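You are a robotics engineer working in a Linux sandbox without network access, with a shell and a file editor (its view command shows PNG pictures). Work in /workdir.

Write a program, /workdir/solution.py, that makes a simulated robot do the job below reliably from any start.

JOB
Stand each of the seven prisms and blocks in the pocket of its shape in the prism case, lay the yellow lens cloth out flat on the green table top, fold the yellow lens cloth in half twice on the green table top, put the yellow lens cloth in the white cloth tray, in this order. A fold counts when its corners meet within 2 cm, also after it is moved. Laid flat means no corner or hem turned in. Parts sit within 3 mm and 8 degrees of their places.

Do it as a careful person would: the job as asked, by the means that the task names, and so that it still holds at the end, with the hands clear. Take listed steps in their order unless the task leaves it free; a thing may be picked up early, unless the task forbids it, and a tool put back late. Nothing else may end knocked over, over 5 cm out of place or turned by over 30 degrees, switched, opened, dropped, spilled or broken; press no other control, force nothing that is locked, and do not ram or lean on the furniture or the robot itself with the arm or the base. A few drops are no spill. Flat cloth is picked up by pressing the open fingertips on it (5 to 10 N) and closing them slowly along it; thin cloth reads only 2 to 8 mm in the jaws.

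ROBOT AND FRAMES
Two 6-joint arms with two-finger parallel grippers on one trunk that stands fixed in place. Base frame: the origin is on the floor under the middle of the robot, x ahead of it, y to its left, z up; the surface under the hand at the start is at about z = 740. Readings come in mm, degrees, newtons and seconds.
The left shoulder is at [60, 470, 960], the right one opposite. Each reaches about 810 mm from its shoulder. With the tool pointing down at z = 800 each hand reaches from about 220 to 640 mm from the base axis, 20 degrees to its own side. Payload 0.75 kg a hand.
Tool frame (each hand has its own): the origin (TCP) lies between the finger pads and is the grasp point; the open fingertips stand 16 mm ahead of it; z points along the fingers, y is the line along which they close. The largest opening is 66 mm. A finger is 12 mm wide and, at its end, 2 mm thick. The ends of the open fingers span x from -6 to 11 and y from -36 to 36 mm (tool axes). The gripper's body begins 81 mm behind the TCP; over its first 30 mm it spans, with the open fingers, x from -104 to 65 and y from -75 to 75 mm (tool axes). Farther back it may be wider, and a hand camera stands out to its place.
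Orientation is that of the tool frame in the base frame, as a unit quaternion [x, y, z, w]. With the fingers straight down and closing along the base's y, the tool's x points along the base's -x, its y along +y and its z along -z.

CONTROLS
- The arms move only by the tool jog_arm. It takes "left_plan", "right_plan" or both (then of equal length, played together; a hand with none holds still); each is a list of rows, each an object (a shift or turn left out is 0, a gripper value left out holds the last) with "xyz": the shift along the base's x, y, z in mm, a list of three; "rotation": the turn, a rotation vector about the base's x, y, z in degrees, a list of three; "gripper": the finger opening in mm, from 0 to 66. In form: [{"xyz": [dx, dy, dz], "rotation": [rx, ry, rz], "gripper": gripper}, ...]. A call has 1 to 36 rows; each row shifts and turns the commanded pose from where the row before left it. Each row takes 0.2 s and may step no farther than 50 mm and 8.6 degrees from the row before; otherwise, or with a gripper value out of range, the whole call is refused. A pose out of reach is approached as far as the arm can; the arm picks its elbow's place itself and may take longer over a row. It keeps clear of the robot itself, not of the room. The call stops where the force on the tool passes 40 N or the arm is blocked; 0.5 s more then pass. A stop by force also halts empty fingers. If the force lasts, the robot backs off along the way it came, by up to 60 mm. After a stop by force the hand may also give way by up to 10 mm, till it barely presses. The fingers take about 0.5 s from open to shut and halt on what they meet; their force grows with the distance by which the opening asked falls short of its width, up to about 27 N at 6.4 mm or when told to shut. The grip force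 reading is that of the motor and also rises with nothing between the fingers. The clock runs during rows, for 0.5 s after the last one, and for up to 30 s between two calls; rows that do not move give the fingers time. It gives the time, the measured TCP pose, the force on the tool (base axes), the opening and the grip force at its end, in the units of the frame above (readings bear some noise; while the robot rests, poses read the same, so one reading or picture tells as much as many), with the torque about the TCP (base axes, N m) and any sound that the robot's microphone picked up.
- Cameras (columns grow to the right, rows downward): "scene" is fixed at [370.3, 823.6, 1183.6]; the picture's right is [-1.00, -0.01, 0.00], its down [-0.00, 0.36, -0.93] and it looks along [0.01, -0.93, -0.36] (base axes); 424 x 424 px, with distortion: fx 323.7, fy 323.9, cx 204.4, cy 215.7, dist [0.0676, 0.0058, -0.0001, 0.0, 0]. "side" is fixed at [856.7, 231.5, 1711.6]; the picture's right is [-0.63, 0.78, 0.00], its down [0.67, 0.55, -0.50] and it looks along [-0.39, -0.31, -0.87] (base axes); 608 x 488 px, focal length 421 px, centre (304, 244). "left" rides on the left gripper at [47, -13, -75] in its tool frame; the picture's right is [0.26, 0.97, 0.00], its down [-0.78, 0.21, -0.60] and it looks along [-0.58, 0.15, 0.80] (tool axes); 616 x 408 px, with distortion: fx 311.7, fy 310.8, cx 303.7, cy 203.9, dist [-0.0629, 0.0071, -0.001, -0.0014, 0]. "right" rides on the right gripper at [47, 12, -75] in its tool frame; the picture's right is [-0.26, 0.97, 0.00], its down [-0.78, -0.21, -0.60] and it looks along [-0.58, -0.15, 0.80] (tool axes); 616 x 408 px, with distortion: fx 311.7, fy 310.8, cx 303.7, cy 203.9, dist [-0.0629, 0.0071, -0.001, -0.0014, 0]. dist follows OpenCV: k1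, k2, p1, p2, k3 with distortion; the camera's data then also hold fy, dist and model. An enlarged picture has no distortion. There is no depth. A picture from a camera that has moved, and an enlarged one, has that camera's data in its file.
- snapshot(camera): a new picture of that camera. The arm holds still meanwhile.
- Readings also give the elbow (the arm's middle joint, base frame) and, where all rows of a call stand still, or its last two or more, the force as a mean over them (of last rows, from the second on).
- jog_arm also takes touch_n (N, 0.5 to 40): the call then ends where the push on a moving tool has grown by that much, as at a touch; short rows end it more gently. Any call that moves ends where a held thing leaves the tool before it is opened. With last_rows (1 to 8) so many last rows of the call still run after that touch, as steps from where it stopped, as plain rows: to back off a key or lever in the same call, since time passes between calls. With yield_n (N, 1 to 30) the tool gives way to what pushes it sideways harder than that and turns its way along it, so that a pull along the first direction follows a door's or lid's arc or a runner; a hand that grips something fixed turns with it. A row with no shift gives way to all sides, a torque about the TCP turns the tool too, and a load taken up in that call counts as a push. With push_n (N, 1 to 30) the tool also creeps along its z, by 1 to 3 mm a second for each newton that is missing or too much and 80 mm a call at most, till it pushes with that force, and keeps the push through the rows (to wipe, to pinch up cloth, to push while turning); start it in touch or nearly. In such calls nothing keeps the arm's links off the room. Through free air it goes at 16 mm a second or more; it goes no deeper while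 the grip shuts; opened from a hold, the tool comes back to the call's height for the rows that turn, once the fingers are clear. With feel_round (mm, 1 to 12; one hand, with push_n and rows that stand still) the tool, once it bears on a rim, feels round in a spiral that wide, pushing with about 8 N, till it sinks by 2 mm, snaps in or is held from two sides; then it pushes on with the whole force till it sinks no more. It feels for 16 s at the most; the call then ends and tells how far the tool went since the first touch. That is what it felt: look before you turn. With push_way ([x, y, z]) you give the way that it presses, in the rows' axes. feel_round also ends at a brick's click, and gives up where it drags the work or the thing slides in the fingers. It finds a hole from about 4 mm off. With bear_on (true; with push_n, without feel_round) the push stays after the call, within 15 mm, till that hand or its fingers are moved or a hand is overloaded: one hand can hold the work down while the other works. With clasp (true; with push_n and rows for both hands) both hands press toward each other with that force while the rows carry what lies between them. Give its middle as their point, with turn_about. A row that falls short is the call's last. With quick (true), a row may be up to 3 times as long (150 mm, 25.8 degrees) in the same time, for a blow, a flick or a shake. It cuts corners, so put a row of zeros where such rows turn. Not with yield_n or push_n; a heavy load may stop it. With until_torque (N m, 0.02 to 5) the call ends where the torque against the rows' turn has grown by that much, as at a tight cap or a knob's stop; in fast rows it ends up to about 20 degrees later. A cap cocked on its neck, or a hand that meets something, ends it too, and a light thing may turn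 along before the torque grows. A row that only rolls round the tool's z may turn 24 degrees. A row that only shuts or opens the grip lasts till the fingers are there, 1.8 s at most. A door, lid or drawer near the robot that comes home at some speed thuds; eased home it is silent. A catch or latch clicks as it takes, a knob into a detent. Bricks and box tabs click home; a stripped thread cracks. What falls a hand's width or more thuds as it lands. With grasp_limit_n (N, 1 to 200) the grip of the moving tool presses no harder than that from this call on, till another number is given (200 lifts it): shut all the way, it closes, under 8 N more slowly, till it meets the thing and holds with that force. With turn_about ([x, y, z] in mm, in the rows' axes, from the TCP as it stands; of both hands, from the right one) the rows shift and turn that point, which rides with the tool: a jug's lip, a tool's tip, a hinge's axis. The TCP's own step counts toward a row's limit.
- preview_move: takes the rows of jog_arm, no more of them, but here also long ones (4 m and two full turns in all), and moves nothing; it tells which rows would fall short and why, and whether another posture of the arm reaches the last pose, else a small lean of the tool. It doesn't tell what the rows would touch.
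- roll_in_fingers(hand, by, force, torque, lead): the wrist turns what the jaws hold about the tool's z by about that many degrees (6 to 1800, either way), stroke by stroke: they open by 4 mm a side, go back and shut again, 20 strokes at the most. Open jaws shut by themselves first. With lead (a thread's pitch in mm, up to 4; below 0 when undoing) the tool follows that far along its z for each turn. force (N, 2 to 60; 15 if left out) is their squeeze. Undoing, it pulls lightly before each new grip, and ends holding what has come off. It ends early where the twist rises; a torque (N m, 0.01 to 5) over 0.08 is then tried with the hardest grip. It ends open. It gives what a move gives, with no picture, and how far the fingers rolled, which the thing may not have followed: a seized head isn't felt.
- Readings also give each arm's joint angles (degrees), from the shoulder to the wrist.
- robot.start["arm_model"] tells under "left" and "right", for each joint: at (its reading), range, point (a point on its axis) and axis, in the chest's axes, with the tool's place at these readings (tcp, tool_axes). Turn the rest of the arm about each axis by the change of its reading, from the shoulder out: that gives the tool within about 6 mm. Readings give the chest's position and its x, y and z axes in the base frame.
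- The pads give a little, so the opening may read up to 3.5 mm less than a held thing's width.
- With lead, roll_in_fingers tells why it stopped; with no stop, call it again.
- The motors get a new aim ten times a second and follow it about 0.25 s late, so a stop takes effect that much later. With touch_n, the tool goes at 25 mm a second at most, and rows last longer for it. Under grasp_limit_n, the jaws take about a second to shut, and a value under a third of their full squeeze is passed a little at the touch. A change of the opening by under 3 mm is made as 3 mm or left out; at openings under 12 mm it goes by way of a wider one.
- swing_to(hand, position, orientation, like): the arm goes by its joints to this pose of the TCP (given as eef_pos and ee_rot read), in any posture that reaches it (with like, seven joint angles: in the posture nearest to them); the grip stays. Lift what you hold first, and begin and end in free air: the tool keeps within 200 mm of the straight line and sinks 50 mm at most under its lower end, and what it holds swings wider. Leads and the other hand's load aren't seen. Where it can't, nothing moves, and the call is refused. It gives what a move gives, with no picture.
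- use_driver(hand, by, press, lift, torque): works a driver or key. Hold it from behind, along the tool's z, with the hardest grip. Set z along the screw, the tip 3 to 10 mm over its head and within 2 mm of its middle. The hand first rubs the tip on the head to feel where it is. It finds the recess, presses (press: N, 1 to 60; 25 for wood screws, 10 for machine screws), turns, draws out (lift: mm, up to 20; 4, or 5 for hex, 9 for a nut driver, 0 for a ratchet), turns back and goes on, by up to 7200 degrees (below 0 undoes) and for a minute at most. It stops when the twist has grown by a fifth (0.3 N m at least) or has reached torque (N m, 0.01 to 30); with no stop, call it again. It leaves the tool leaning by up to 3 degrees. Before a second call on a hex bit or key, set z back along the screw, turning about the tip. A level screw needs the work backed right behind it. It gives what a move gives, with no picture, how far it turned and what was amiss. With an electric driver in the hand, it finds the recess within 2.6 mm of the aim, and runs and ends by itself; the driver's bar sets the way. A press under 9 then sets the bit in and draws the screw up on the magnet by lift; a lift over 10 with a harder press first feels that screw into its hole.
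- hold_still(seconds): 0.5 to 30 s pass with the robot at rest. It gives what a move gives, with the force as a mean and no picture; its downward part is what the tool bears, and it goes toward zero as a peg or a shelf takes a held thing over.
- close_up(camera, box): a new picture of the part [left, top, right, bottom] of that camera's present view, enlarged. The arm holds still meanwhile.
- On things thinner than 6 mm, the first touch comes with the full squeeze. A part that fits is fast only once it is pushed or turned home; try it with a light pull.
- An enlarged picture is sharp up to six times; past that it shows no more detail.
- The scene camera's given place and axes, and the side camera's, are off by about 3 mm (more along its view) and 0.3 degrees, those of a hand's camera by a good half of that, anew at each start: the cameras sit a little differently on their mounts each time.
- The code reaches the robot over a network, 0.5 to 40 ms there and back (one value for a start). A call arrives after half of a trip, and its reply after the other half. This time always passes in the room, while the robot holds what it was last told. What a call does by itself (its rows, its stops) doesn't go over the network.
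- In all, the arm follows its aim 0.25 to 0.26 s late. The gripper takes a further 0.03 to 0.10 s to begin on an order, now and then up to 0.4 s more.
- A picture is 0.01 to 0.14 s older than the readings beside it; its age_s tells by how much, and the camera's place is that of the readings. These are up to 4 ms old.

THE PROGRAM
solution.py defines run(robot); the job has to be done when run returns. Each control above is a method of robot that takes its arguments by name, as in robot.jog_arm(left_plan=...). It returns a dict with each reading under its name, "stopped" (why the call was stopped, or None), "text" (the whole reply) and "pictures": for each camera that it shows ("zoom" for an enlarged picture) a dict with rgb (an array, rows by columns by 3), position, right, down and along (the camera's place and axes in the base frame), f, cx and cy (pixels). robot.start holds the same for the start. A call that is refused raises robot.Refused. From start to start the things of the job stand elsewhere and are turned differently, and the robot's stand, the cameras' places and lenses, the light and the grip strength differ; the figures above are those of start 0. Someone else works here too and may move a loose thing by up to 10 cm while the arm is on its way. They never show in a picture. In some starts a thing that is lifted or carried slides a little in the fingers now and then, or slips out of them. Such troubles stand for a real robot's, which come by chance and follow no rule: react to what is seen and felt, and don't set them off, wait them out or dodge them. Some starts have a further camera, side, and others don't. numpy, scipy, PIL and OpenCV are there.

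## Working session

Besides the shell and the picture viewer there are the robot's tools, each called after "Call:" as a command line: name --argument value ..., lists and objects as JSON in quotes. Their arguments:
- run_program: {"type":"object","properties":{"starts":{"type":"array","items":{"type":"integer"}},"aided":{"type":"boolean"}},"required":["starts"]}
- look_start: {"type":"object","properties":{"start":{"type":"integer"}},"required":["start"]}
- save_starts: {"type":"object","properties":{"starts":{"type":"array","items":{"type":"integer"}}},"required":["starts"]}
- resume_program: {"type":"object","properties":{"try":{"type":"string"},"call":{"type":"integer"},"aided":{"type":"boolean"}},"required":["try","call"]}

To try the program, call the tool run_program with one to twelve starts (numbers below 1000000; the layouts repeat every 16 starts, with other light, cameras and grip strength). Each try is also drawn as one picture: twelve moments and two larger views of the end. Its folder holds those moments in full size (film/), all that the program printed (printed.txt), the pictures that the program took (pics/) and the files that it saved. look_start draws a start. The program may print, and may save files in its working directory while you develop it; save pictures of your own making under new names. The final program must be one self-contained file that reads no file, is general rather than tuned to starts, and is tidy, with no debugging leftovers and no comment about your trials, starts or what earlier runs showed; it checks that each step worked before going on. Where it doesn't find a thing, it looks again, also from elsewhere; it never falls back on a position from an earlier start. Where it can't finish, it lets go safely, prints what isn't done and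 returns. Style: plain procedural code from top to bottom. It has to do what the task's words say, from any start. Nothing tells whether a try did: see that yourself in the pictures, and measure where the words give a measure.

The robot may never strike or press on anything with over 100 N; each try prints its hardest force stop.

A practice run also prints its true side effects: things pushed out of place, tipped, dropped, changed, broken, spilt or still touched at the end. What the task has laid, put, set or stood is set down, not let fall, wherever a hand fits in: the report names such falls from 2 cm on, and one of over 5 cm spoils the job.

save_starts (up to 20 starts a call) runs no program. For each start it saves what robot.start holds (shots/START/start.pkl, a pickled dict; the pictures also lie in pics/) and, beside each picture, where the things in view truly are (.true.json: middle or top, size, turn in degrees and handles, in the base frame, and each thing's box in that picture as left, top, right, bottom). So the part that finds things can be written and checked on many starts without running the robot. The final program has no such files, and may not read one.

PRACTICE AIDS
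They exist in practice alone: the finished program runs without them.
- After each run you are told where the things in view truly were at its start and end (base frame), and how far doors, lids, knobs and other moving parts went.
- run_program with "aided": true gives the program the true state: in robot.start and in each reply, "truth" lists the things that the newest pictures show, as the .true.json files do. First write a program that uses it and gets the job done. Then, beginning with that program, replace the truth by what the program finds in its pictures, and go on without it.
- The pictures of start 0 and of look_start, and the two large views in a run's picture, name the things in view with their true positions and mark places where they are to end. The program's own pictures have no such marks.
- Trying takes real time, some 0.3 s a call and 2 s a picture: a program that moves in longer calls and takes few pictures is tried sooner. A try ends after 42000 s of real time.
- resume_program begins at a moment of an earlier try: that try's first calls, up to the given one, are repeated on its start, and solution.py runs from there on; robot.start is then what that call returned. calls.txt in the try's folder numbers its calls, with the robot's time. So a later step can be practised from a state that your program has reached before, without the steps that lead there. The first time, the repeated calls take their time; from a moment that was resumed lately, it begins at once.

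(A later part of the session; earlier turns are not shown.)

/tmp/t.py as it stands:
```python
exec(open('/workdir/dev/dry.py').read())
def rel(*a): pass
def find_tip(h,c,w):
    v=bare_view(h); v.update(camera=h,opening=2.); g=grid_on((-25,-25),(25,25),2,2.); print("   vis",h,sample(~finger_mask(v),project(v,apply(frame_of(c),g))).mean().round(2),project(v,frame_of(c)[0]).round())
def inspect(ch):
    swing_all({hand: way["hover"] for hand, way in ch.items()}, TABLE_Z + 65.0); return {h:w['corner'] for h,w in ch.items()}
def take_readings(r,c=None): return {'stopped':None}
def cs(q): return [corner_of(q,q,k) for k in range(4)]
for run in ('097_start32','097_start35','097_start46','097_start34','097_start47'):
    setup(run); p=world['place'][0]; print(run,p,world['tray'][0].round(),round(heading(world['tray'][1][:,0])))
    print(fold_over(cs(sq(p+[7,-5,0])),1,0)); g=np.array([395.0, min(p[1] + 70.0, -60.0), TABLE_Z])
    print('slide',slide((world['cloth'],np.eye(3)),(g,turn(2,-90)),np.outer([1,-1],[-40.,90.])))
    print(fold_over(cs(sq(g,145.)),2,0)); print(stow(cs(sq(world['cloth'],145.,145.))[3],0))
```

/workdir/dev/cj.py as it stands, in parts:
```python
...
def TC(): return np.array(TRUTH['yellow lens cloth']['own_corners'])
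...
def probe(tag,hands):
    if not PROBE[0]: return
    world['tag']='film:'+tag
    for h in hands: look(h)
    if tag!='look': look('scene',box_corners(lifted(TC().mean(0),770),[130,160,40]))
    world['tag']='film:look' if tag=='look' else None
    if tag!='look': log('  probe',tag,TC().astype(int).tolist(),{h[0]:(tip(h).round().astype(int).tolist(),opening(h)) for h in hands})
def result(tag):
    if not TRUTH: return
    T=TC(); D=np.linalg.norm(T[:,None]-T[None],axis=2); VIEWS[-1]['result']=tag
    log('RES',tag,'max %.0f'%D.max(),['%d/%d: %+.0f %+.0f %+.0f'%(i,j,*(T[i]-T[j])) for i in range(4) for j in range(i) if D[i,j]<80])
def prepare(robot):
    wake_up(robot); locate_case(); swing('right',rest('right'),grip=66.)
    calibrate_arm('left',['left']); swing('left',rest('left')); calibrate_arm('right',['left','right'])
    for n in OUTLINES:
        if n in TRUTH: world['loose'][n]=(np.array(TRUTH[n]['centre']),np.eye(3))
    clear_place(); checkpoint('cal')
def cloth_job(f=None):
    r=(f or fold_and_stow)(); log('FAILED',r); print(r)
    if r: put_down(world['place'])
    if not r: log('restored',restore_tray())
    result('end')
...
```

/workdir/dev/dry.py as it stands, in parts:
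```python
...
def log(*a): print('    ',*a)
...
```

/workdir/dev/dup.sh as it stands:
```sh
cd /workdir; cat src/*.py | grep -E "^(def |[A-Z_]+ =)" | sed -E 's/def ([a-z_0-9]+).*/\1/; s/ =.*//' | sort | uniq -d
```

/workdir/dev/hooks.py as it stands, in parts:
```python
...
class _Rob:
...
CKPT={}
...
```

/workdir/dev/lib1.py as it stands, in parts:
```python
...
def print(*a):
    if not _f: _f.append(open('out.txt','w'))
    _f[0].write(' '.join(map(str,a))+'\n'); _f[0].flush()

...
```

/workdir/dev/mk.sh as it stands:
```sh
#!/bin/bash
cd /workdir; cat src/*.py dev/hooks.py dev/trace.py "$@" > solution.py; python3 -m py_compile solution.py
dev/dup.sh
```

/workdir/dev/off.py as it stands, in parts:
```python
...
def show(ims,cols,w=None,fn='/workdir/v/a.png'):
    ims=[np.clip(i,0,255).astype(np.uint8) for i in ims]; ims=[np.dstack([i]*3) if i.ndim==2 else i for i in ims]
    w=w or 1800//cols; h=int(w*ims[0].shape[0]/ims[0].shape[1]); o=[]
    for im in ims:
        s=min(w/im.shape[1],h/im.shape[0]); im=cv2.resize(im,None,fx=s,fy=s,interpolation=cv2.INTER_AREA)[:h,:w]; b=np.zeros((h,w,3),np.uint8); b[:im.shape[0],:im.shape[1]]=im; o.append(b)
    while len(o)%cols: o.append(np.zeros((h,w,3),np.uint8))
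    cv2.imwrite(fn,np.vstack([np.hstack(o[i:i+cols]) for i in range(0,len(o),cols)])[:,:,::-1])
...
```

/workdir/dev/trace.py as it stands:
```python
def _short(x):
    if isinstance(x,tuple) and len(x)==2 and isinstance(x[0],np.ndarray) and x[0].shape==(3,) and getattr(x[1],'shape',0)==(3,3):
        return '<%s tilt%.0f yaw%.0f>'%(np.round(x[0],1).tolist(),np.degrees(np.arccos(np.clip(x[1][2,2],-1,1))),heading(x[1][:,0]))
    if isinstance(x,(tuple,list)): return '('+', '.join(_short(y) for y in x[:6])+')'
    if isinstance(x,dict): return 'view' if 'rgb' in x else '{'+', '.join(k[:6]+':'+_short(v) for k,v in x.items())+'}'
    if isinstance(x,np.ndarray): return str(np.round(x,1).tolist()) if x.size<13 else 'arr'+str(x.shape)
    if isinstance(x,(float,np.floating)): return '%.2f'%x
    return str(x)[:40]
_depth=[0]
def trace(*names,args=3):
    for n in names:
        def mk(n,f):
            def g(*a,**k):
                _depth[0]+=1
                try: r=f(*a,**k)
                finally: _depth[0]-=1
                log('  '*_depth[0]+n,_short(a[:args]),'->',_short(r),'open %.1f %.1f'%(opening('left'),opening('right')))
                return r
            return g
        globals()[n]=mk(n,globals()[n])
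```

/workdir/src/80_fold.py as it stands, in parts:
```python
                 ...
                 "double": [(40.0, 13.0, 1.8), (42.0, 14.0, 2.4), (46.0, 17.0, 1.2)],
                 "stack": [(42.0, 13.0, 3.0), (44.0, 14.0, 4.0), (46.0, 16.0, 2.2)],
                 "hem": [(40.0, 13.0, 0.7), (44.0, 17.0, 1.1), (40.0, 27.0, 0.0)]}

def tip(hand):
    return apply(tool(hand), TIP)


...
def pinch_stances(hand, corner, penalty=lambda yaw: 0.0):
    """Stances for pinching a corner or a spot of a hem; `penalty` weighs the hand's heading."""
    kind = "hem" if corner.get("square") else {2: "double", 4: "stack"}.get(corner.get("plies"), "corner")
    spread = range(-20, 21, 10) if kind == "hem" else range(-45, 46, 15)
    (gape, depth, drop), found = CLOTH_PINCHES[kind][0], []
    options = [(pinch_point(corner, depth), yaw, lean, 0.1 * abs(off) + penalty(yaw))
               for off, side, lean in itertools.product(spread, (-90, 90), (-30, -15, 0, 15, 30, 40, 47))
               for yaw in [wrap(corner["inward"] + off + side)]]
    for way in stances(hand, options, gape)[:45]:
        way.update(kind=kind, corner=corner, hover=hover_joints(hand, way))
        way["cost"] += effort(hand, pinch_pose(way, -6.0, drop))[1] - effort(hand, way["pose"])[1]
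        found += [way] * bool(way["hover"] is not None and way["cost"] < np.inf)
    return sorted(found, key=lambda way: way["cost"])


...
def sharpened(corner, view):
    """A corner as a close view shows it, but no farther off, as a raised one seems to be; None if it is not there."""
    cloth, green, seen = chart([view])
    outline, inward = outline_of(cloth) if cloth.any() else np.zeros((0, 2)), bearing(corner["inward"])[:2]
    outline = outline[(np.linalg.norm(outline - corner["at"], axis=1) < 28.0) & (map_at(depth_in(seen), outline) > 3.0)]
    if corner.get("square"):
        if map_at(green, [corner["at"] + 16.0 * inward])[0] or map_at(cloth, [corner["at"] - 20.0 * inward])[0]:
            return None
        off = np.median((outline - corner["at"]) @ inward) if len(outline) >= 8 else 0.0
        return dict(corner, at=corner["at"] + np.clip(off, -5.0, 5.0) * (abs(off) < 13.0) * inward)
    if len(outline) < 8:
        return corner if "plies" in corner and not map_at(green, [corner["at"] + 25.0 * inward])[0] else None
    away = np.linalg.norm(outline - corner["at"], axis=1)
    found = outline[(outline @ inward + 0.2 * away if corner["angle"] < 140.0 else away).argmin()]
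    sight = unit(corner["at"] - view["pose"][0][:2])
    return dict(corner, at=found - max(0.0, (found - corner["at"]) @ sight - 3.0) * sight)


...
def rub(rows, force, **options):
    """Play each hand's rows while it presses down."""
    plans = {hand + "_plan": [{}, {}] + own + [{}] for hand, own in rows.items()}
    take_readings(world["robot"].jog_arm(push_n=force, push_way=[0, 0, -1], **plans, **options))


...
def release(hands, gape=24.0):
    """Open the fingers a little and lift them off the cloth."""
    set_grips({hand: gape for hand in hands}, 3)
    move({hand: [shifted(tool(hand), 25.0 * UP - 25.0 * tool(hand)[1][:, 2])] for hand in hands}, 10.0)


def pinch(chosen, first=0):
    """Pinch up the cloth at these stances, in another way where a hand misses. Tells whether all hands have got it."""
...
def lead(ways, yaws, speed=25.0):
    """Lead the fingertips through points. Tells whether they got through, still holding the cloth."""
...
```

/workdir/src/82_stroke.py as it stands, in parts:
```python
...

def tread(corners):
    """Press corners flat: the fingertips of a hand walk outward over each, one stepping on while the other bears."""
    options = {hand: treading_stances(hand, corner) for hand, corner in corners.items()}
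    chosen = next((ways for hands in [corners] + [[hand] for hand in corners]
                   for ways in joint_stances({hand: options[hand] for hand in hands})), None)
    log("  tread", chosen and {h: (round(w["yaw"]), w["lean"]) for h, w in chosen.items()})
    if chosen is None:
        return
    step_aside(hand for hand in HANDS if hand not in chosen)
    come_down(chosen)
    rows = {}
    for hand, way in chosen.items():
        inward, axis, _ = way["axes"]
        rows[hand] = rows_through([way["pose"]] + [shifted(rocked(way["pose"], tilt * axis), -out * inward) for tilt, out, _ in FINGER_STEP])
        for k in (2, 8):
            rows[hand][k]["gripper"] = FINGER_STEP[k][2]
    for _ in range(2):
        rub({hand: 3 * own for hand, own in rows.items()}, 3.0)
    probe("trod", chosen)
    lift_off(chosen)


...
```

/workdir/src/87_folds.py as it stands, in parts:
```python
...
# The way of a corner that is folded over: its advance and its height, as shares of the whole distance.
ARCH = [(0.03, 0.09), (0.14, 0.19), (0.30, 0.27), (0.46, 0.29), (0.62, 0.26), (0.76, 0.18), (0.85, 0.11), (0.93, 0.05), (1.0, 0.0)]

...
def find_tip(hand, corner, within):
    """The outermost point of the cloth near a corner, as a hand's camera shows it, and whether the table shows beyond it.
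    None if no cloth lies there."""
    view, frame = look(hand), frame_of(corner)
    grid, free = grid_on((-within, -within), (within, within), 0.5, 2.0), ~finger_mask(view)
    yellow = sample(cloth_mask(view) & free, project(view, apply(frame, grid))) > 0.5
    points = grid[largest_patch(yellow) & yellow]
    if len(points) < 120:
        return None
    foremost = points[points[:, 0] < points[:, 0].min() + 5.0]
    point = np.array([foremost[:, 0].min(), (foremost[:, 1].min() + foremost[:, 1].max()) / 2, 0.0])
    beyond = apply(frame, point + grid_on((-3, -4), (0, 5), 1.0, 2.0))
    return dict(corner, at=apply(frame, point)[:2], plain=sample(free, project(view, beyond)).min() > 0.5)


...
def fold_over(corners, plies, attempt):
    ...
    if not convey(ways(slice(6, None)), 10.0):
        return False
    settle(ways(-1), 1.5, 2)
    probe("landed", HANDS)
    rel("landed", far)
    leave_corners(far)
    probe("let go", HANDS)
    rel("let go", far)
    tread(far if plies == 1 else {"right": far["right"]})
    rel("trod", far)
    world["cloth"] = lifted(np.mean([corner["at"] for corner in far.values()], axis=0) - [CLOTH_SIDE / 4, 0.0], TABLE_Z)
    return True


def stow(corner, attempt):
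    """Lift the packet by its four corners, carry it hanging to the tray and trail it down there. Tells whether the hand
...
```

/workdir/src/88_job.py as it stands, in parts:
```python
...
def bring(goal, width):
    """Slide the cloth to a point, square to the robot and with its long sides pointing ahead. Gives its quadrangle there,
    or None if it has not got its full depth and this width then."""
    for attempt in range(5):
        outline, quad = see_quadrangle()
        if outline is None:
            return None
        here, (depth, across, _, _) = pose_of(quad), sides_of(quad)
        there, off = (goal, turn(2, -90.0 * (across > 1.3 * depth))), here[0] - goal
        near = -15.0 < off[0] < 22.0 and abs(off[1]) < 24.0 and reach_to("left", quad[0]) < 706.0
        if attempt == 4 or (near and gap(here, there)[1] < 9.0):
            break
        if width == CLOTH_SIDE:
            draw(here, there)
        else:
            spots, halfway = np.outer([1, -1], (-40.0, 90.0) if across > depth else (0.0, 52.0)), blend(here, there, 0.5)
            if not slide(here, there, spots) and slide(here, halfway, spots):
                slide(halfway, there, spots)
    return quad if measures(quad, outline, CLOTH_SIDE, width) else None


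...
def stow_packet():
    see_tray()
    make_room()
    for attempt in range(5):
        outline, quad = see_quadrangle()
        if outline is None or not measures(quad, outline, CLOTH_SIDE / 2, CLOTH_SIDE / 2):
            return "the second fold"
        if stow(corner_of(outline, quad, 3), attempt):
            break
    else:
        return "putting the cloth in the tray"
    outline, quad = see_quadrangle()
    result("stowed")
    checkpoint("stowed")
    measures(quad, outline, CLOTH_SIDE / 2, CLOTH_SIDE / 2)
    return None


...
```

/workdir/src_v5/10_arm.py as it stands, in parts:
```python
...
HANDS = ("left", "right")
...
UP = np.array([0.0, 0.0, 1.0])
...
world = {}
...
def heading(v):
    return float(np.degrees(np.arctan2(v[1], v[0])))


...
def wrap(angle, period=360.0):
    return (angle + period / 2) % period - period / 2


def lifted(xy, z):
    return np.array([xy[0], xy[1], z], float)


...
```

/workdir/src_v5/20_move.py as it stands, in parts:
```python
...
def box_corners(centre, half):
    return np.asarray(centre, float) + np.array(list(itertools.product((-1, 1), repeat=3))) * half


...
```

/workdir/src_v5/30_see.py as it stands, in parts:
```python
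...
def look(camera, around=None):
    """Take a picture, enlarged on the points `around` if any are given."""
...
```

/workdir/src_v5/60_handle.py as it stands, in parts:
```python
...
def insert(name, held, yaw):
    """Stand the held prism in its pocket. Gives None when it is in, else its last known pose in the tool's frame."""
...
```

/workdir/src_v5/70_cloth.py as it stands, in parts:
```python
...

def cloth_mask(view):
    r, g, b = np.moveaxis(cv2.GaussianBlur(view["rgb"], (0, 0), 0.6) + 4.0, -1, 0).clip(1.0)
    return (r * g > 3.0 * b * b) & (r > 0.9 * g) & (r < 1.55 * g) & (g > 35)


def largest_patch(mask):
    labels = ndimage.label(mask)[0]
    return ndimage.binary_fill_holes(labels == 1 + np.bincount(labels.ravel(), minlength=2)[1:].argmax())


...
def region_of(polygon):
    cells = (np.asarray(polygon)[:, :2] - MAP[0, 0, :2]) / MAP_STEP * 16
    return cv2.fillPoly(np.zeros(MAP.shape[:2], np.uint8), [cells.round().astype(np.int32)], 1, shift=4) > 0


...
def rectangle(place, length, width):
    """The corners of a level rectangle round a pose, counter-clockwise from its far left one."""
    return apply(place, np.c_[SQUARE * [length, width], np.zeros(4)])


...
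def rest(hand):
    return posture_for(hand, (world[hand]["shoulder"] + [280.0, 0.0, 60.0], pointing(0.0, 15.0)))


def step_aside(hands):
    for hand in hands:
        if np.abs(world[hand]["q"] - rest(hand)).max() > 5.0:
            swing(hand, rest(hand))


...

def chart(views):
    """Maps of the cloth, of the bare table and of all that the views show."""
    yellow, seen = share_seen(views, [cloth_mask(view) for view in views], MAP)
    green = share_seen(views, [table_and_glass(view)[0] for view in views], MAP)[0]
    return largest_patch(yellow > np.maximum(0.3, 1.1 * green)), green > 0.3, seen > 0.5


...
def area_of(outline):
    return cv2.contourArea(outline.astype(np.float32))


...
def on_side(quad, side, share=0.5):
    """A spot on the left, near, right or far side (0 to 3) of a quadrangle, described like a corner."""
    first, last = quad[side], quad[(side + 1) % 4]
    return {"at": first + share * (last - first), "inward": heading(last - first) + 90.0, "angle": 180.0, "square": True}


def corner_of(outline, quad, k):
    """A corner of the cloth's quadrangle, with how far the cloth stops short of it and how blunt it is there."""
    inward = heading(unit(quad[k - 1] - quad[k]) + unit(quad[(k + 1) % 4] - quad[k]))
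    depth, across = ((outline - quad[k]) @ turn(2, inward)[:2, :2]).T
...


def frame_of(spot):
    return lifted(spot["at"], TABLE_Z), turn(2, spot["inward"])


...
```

View /workdir/v/a.png

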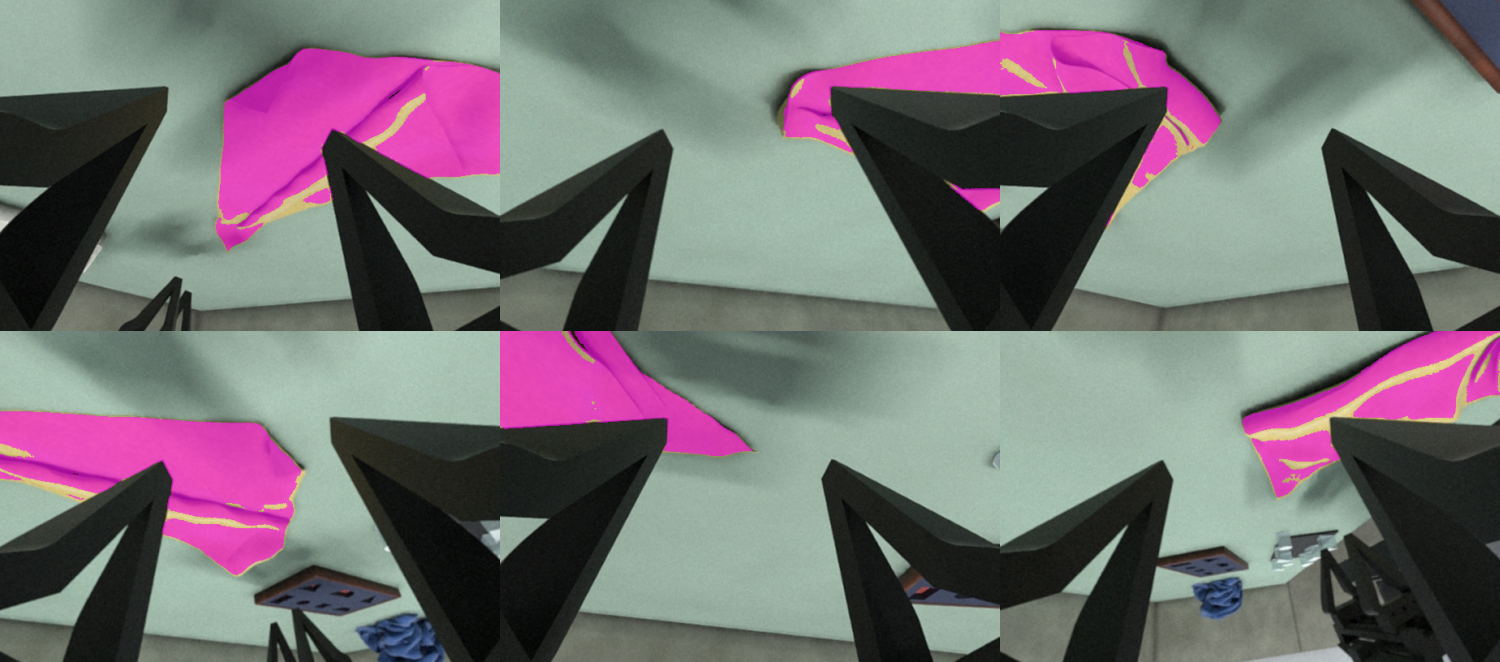

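```bash
cd /workdir && python3 - <<'E'
import sys; sys.path.insert(0,'dev'); from ed import F
f=F('src/70_cloth.py')
f.set('cloth_mask','''def cloth_mask(view):
    """What is yellow in a picture, with the pale sheen on the ridges within it."""
    r, g, b = np.moveaxis(cv2.GaussianBlur(view["rgb"], (0, 0), 0.6) + 4.0, -1, 0).clip(1.0)
    yellow = r * g / (b * b) * (r > 0.9 * g) * (r < 1.55 * g) * (g > 35)
    width = int(view["focal"] / 36) * 2 + 1
    within = cv2.morphologyEx((yellow > 3.0).astype(np.uint8), cv2.MORPH_CLOSE, np.ones((width, width), np.uint8))
    return (within > 0) & (yellow > 1.8)
''')
f.rep('''def chart(views):
    """Maps of the cloth, of the bare table and of all that the views show."""''','''def chart(views, region=True):
    """Maps of the cloth within a region, of the bare table and of all that the views show."""''')
f.rep('largest_patch(yellow > np.maximum(0.3, 1.1 * green))','largest_patch(region & (yellow > np.maximum(0.3, 1.1 * green)))')
f=F('src/80_fold.py')
f.rep('cloth, green, seen = chart([view])','cloth, green, seen = chart([view], region_of(rectangle(frame_of(corner), 110.0, 110.0)))')
f.rep('''                 "stack": [(42.0, 13.0, 3.0), (44.0, 14.0, 4.0), (46.0, 16.0, 2.2)],
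                 "hem": [(40.0, 13.0, 0.7), (44.0, 17.0, 1.1), (40.0, 27.0, 0.0)]}''','''                 "spine": [(42.0, 10.0, 1.8), (46.0, 14.0, 1.4), (46.0, 18.0, 1.0)]}''')
f.rep('''"hem" if corner.get("square") else {2: "double", 4: "stack"}.get(corner.get("plies"), "corner")''','''"spine" if corner.get("square") else "double" if corner.get("plies") == 2 else "corner"''')
f.rep('if kind == "hem"','if kind == "spine"')
f=F('src/82_stroke.py')
f.rep('def tread(corners):','def tread(corners, steps=6):')
f.rep('''    for _ in range(2):
        rub({hand: 3 * own for hand, own in rows.items()}, 3.0)
''','''    for done in range(0, steps, 3):
        rub({hand: min(3, steps - done) * own for hand, own in rows.items()}, 3.0)
        if steps > 6: rel("step", corners); probe("step", chosen)
''')
f=F('src/87_folds.py')
f.rep('''ARCH = [(0.03, 0.09), (0.14, 0.19), (0.30, 0.27), (0.46, 0.29), (0.62, 0.26), (0.76, 0.18), (0.85, 0.11), (0.93, 0.05), (1.0, 0.0)]''',
'''ARCH = [(0.03, 0.09), (0.14, 0.2), (0.32, 0.31), (0.52, 0.35), (0.7, 0.31), (0.83, 0.215), (0.915, 0.135), (0.97, 0.07), (1.01, 0.0)]''')
f.set('stow','''def stow(quad, attempt):
    """Pinch the packet at the middle of its last fold, which wraps all its layers, and tow it over the rim into the tray.
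    Tells whether the hand got through."""
    spine, (middle, axes) = on_side(quad, 1), world["tray"]
    turning = wrap(heading(axes[:, 1]) - spine["inward"])
    ways = pinch_stances("right", spine, lambda yaw: 0.5 * abs(wrap(yaw + turning - heading(axes[:, 0]))))
    step_aside(["left"])
    log(" stow", ways and (round(ways[0]["yaw"]), ways[0]["lean"], round(ways[0]["cost"])))
    if not ways or not pinch({"right": ways[0]}, attempt):
        return False
    over = [middle + y * axes[:, 1] + z * UP for y, z in ((165, 14), (145, 48), (105, 56), (40, 52), (-25, 42), (-52, 30), (-52, 10))]
    shares, first = np.array([0.0, 0.25, 0.5, 0.75]), lifted(tip("right"), over[0][2])
    points = list(first + np.outer(shares, over[0] - first)) + over
    yaws = ways[0]["yaw"] + turning * np.r_[np.sin(shares * np.pi / 2), np.ones(len(over))]
    world["cloth"] = middle
    for part in (slice(0, 2), slice(2, 5), slice(5, 7), slice(7, 9), slice(9, None)):
        if not lead({"right": points[part]}, {"right": yaws[part]}, 12.0):
            return False
        probe("down", ["right"])
        result("tow")
    release(["right"])
    probe("let go", ["right"])
    return True
''')
f.rep('''    tread(far if plies == 1 else {"right": far["right"]})''','''    tread(far if plies == 1 else {"right": far["right"]}, 3 + 3 * plies)''')
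f=F('src/88_job.py')
f.rep('stow(corner_of(outline, quad, 3), attempt)','stow(quad, attempt)')
f.rep('for attempt in range(5):\n        outline, quad = see_quadrangle()\n        if outline is None or not','for attempt in range(2):\n        outline, quad = see_quadrangle()\n        if outline is None or not')
E
cat >> dev/cj.py <<'E'
_sq=see_quadrangle
def see_quadrangle():
    o,q=_sq()
    if o is not None and area_of(o)<6e4:
        T=TC(); world['tag']='film:zoom'
        for c in [T[0]]+([T[2]] if np.linalg.norm(T[0]-T[2])>150 else []):
            k=np.linalg.norm(q-c[:2],axis=1).argmin()
            for h in HANDS:
                if np.abs(world[h]['q']-rest(h)).max()>5: look(h,box_corners(lifted(q[k],745),[45,45,5]))
        world['tag']=None
    return o,q
E
sed -i 's/stow(cs(sq(world\[.cloth.\],145.,145.))\[3\],0)/stow(sq(world["cloth"],145.,145.),0)/; s/,.097_start47.//' /tmp/t.py; cat >> /tmp/t.py <<'E'
    print(world['right']['stance']['yaw'],world['right']['stance']['lean'],tip('right'))
E
python3 /tmp/t.py 2>&1 | grep -vE "vis|EARLY|seen|lying|SLIDE" | cut -c1-160
```

```text
097_start32 [ 390. -185.  740.] [ 392. -604.  743.] 6
      fold {'l': (-135, 15, (15, 40), 29), 'r': (135, 30, (30, 30), 21)}
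       tread {'left': (-57, 40), 'right': (45, 0)}
True
slide False
      fold {'l': (-135, 40, (15, 40), 41), 'r': (135, 15, (30, 15), 10)}
       tread {'right': (45, 0)}
True
      stow (-90, 15, 16)
True
5.0 -5 [ 398.78 -655.6   803.43]
097_start35 [420.   0. 740.] [ 360. -422.  743.] -14
      fold {'l': (-150, 15, (30, 15), 11), 'r': (150, 15, (30, 15), 12)}
       tread {'left': (-45, 15), 'right': (45, 15)}
True
slide True
      fold {'l': (-135, 40, (30, 40), 26), 'r': (135, 15, (30, 15), 5)}
       tread {'right': (45, 15)}
True
      stow (-90, 0, 17)
True
-15.0 -10 [ 350.42 -473.25  803.66]
097_start46 [ 420. -110.  740.] [ 346. -532.  743.] -14
      fold {'l': (-150, 15, (30, 30), 19), 'r': (135, 15, (30, 15), 13)}
       tread {'left': (-45, 30), 'right': (45, 0)}
True
slide True
      fold {'l': (-135, 15, (30, 30), 6), 'r': (135, 40, (30, 40), 27)}
       tread {'right': (45, 15)}
True
      stow (-90, 0, 17)
True
-15.0 -10 [ 336.44 -583.25  803.66]
097_start34 [ 390. -150.  740.] [ 384. -574.  743.] 10
      fold {'l': (-150, 15, (30, 30), 18), 'r': (135, 15, (30, 15), 20)}
       tread {'left': (-57, 30), 'right': (45, 0)}
True
slide False
      fold {'l': (-135, 15, (30, 30), 14), 'r': (135, 40, (30, 40), 27)}
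       tread {'right': (45, 15)}
True
      stow (-90, 15, 15)
True
10.0 -5 [ 394.81 -624.9   803.43]
```

```bash
cd /workdir && cat > dev/e81.py <<'E'
_sc2=see_cloth
def see_cloth():
    if 'flat' not in CKPT and _Rob.n>330: raise RuntimeError('slow spreading')
    return _sc2()
def main(robot):
    prepare(robot); cloth_job()
E
dev/mk.sh dev/cj.py dev/e81.py
```

```text
(no output)
```

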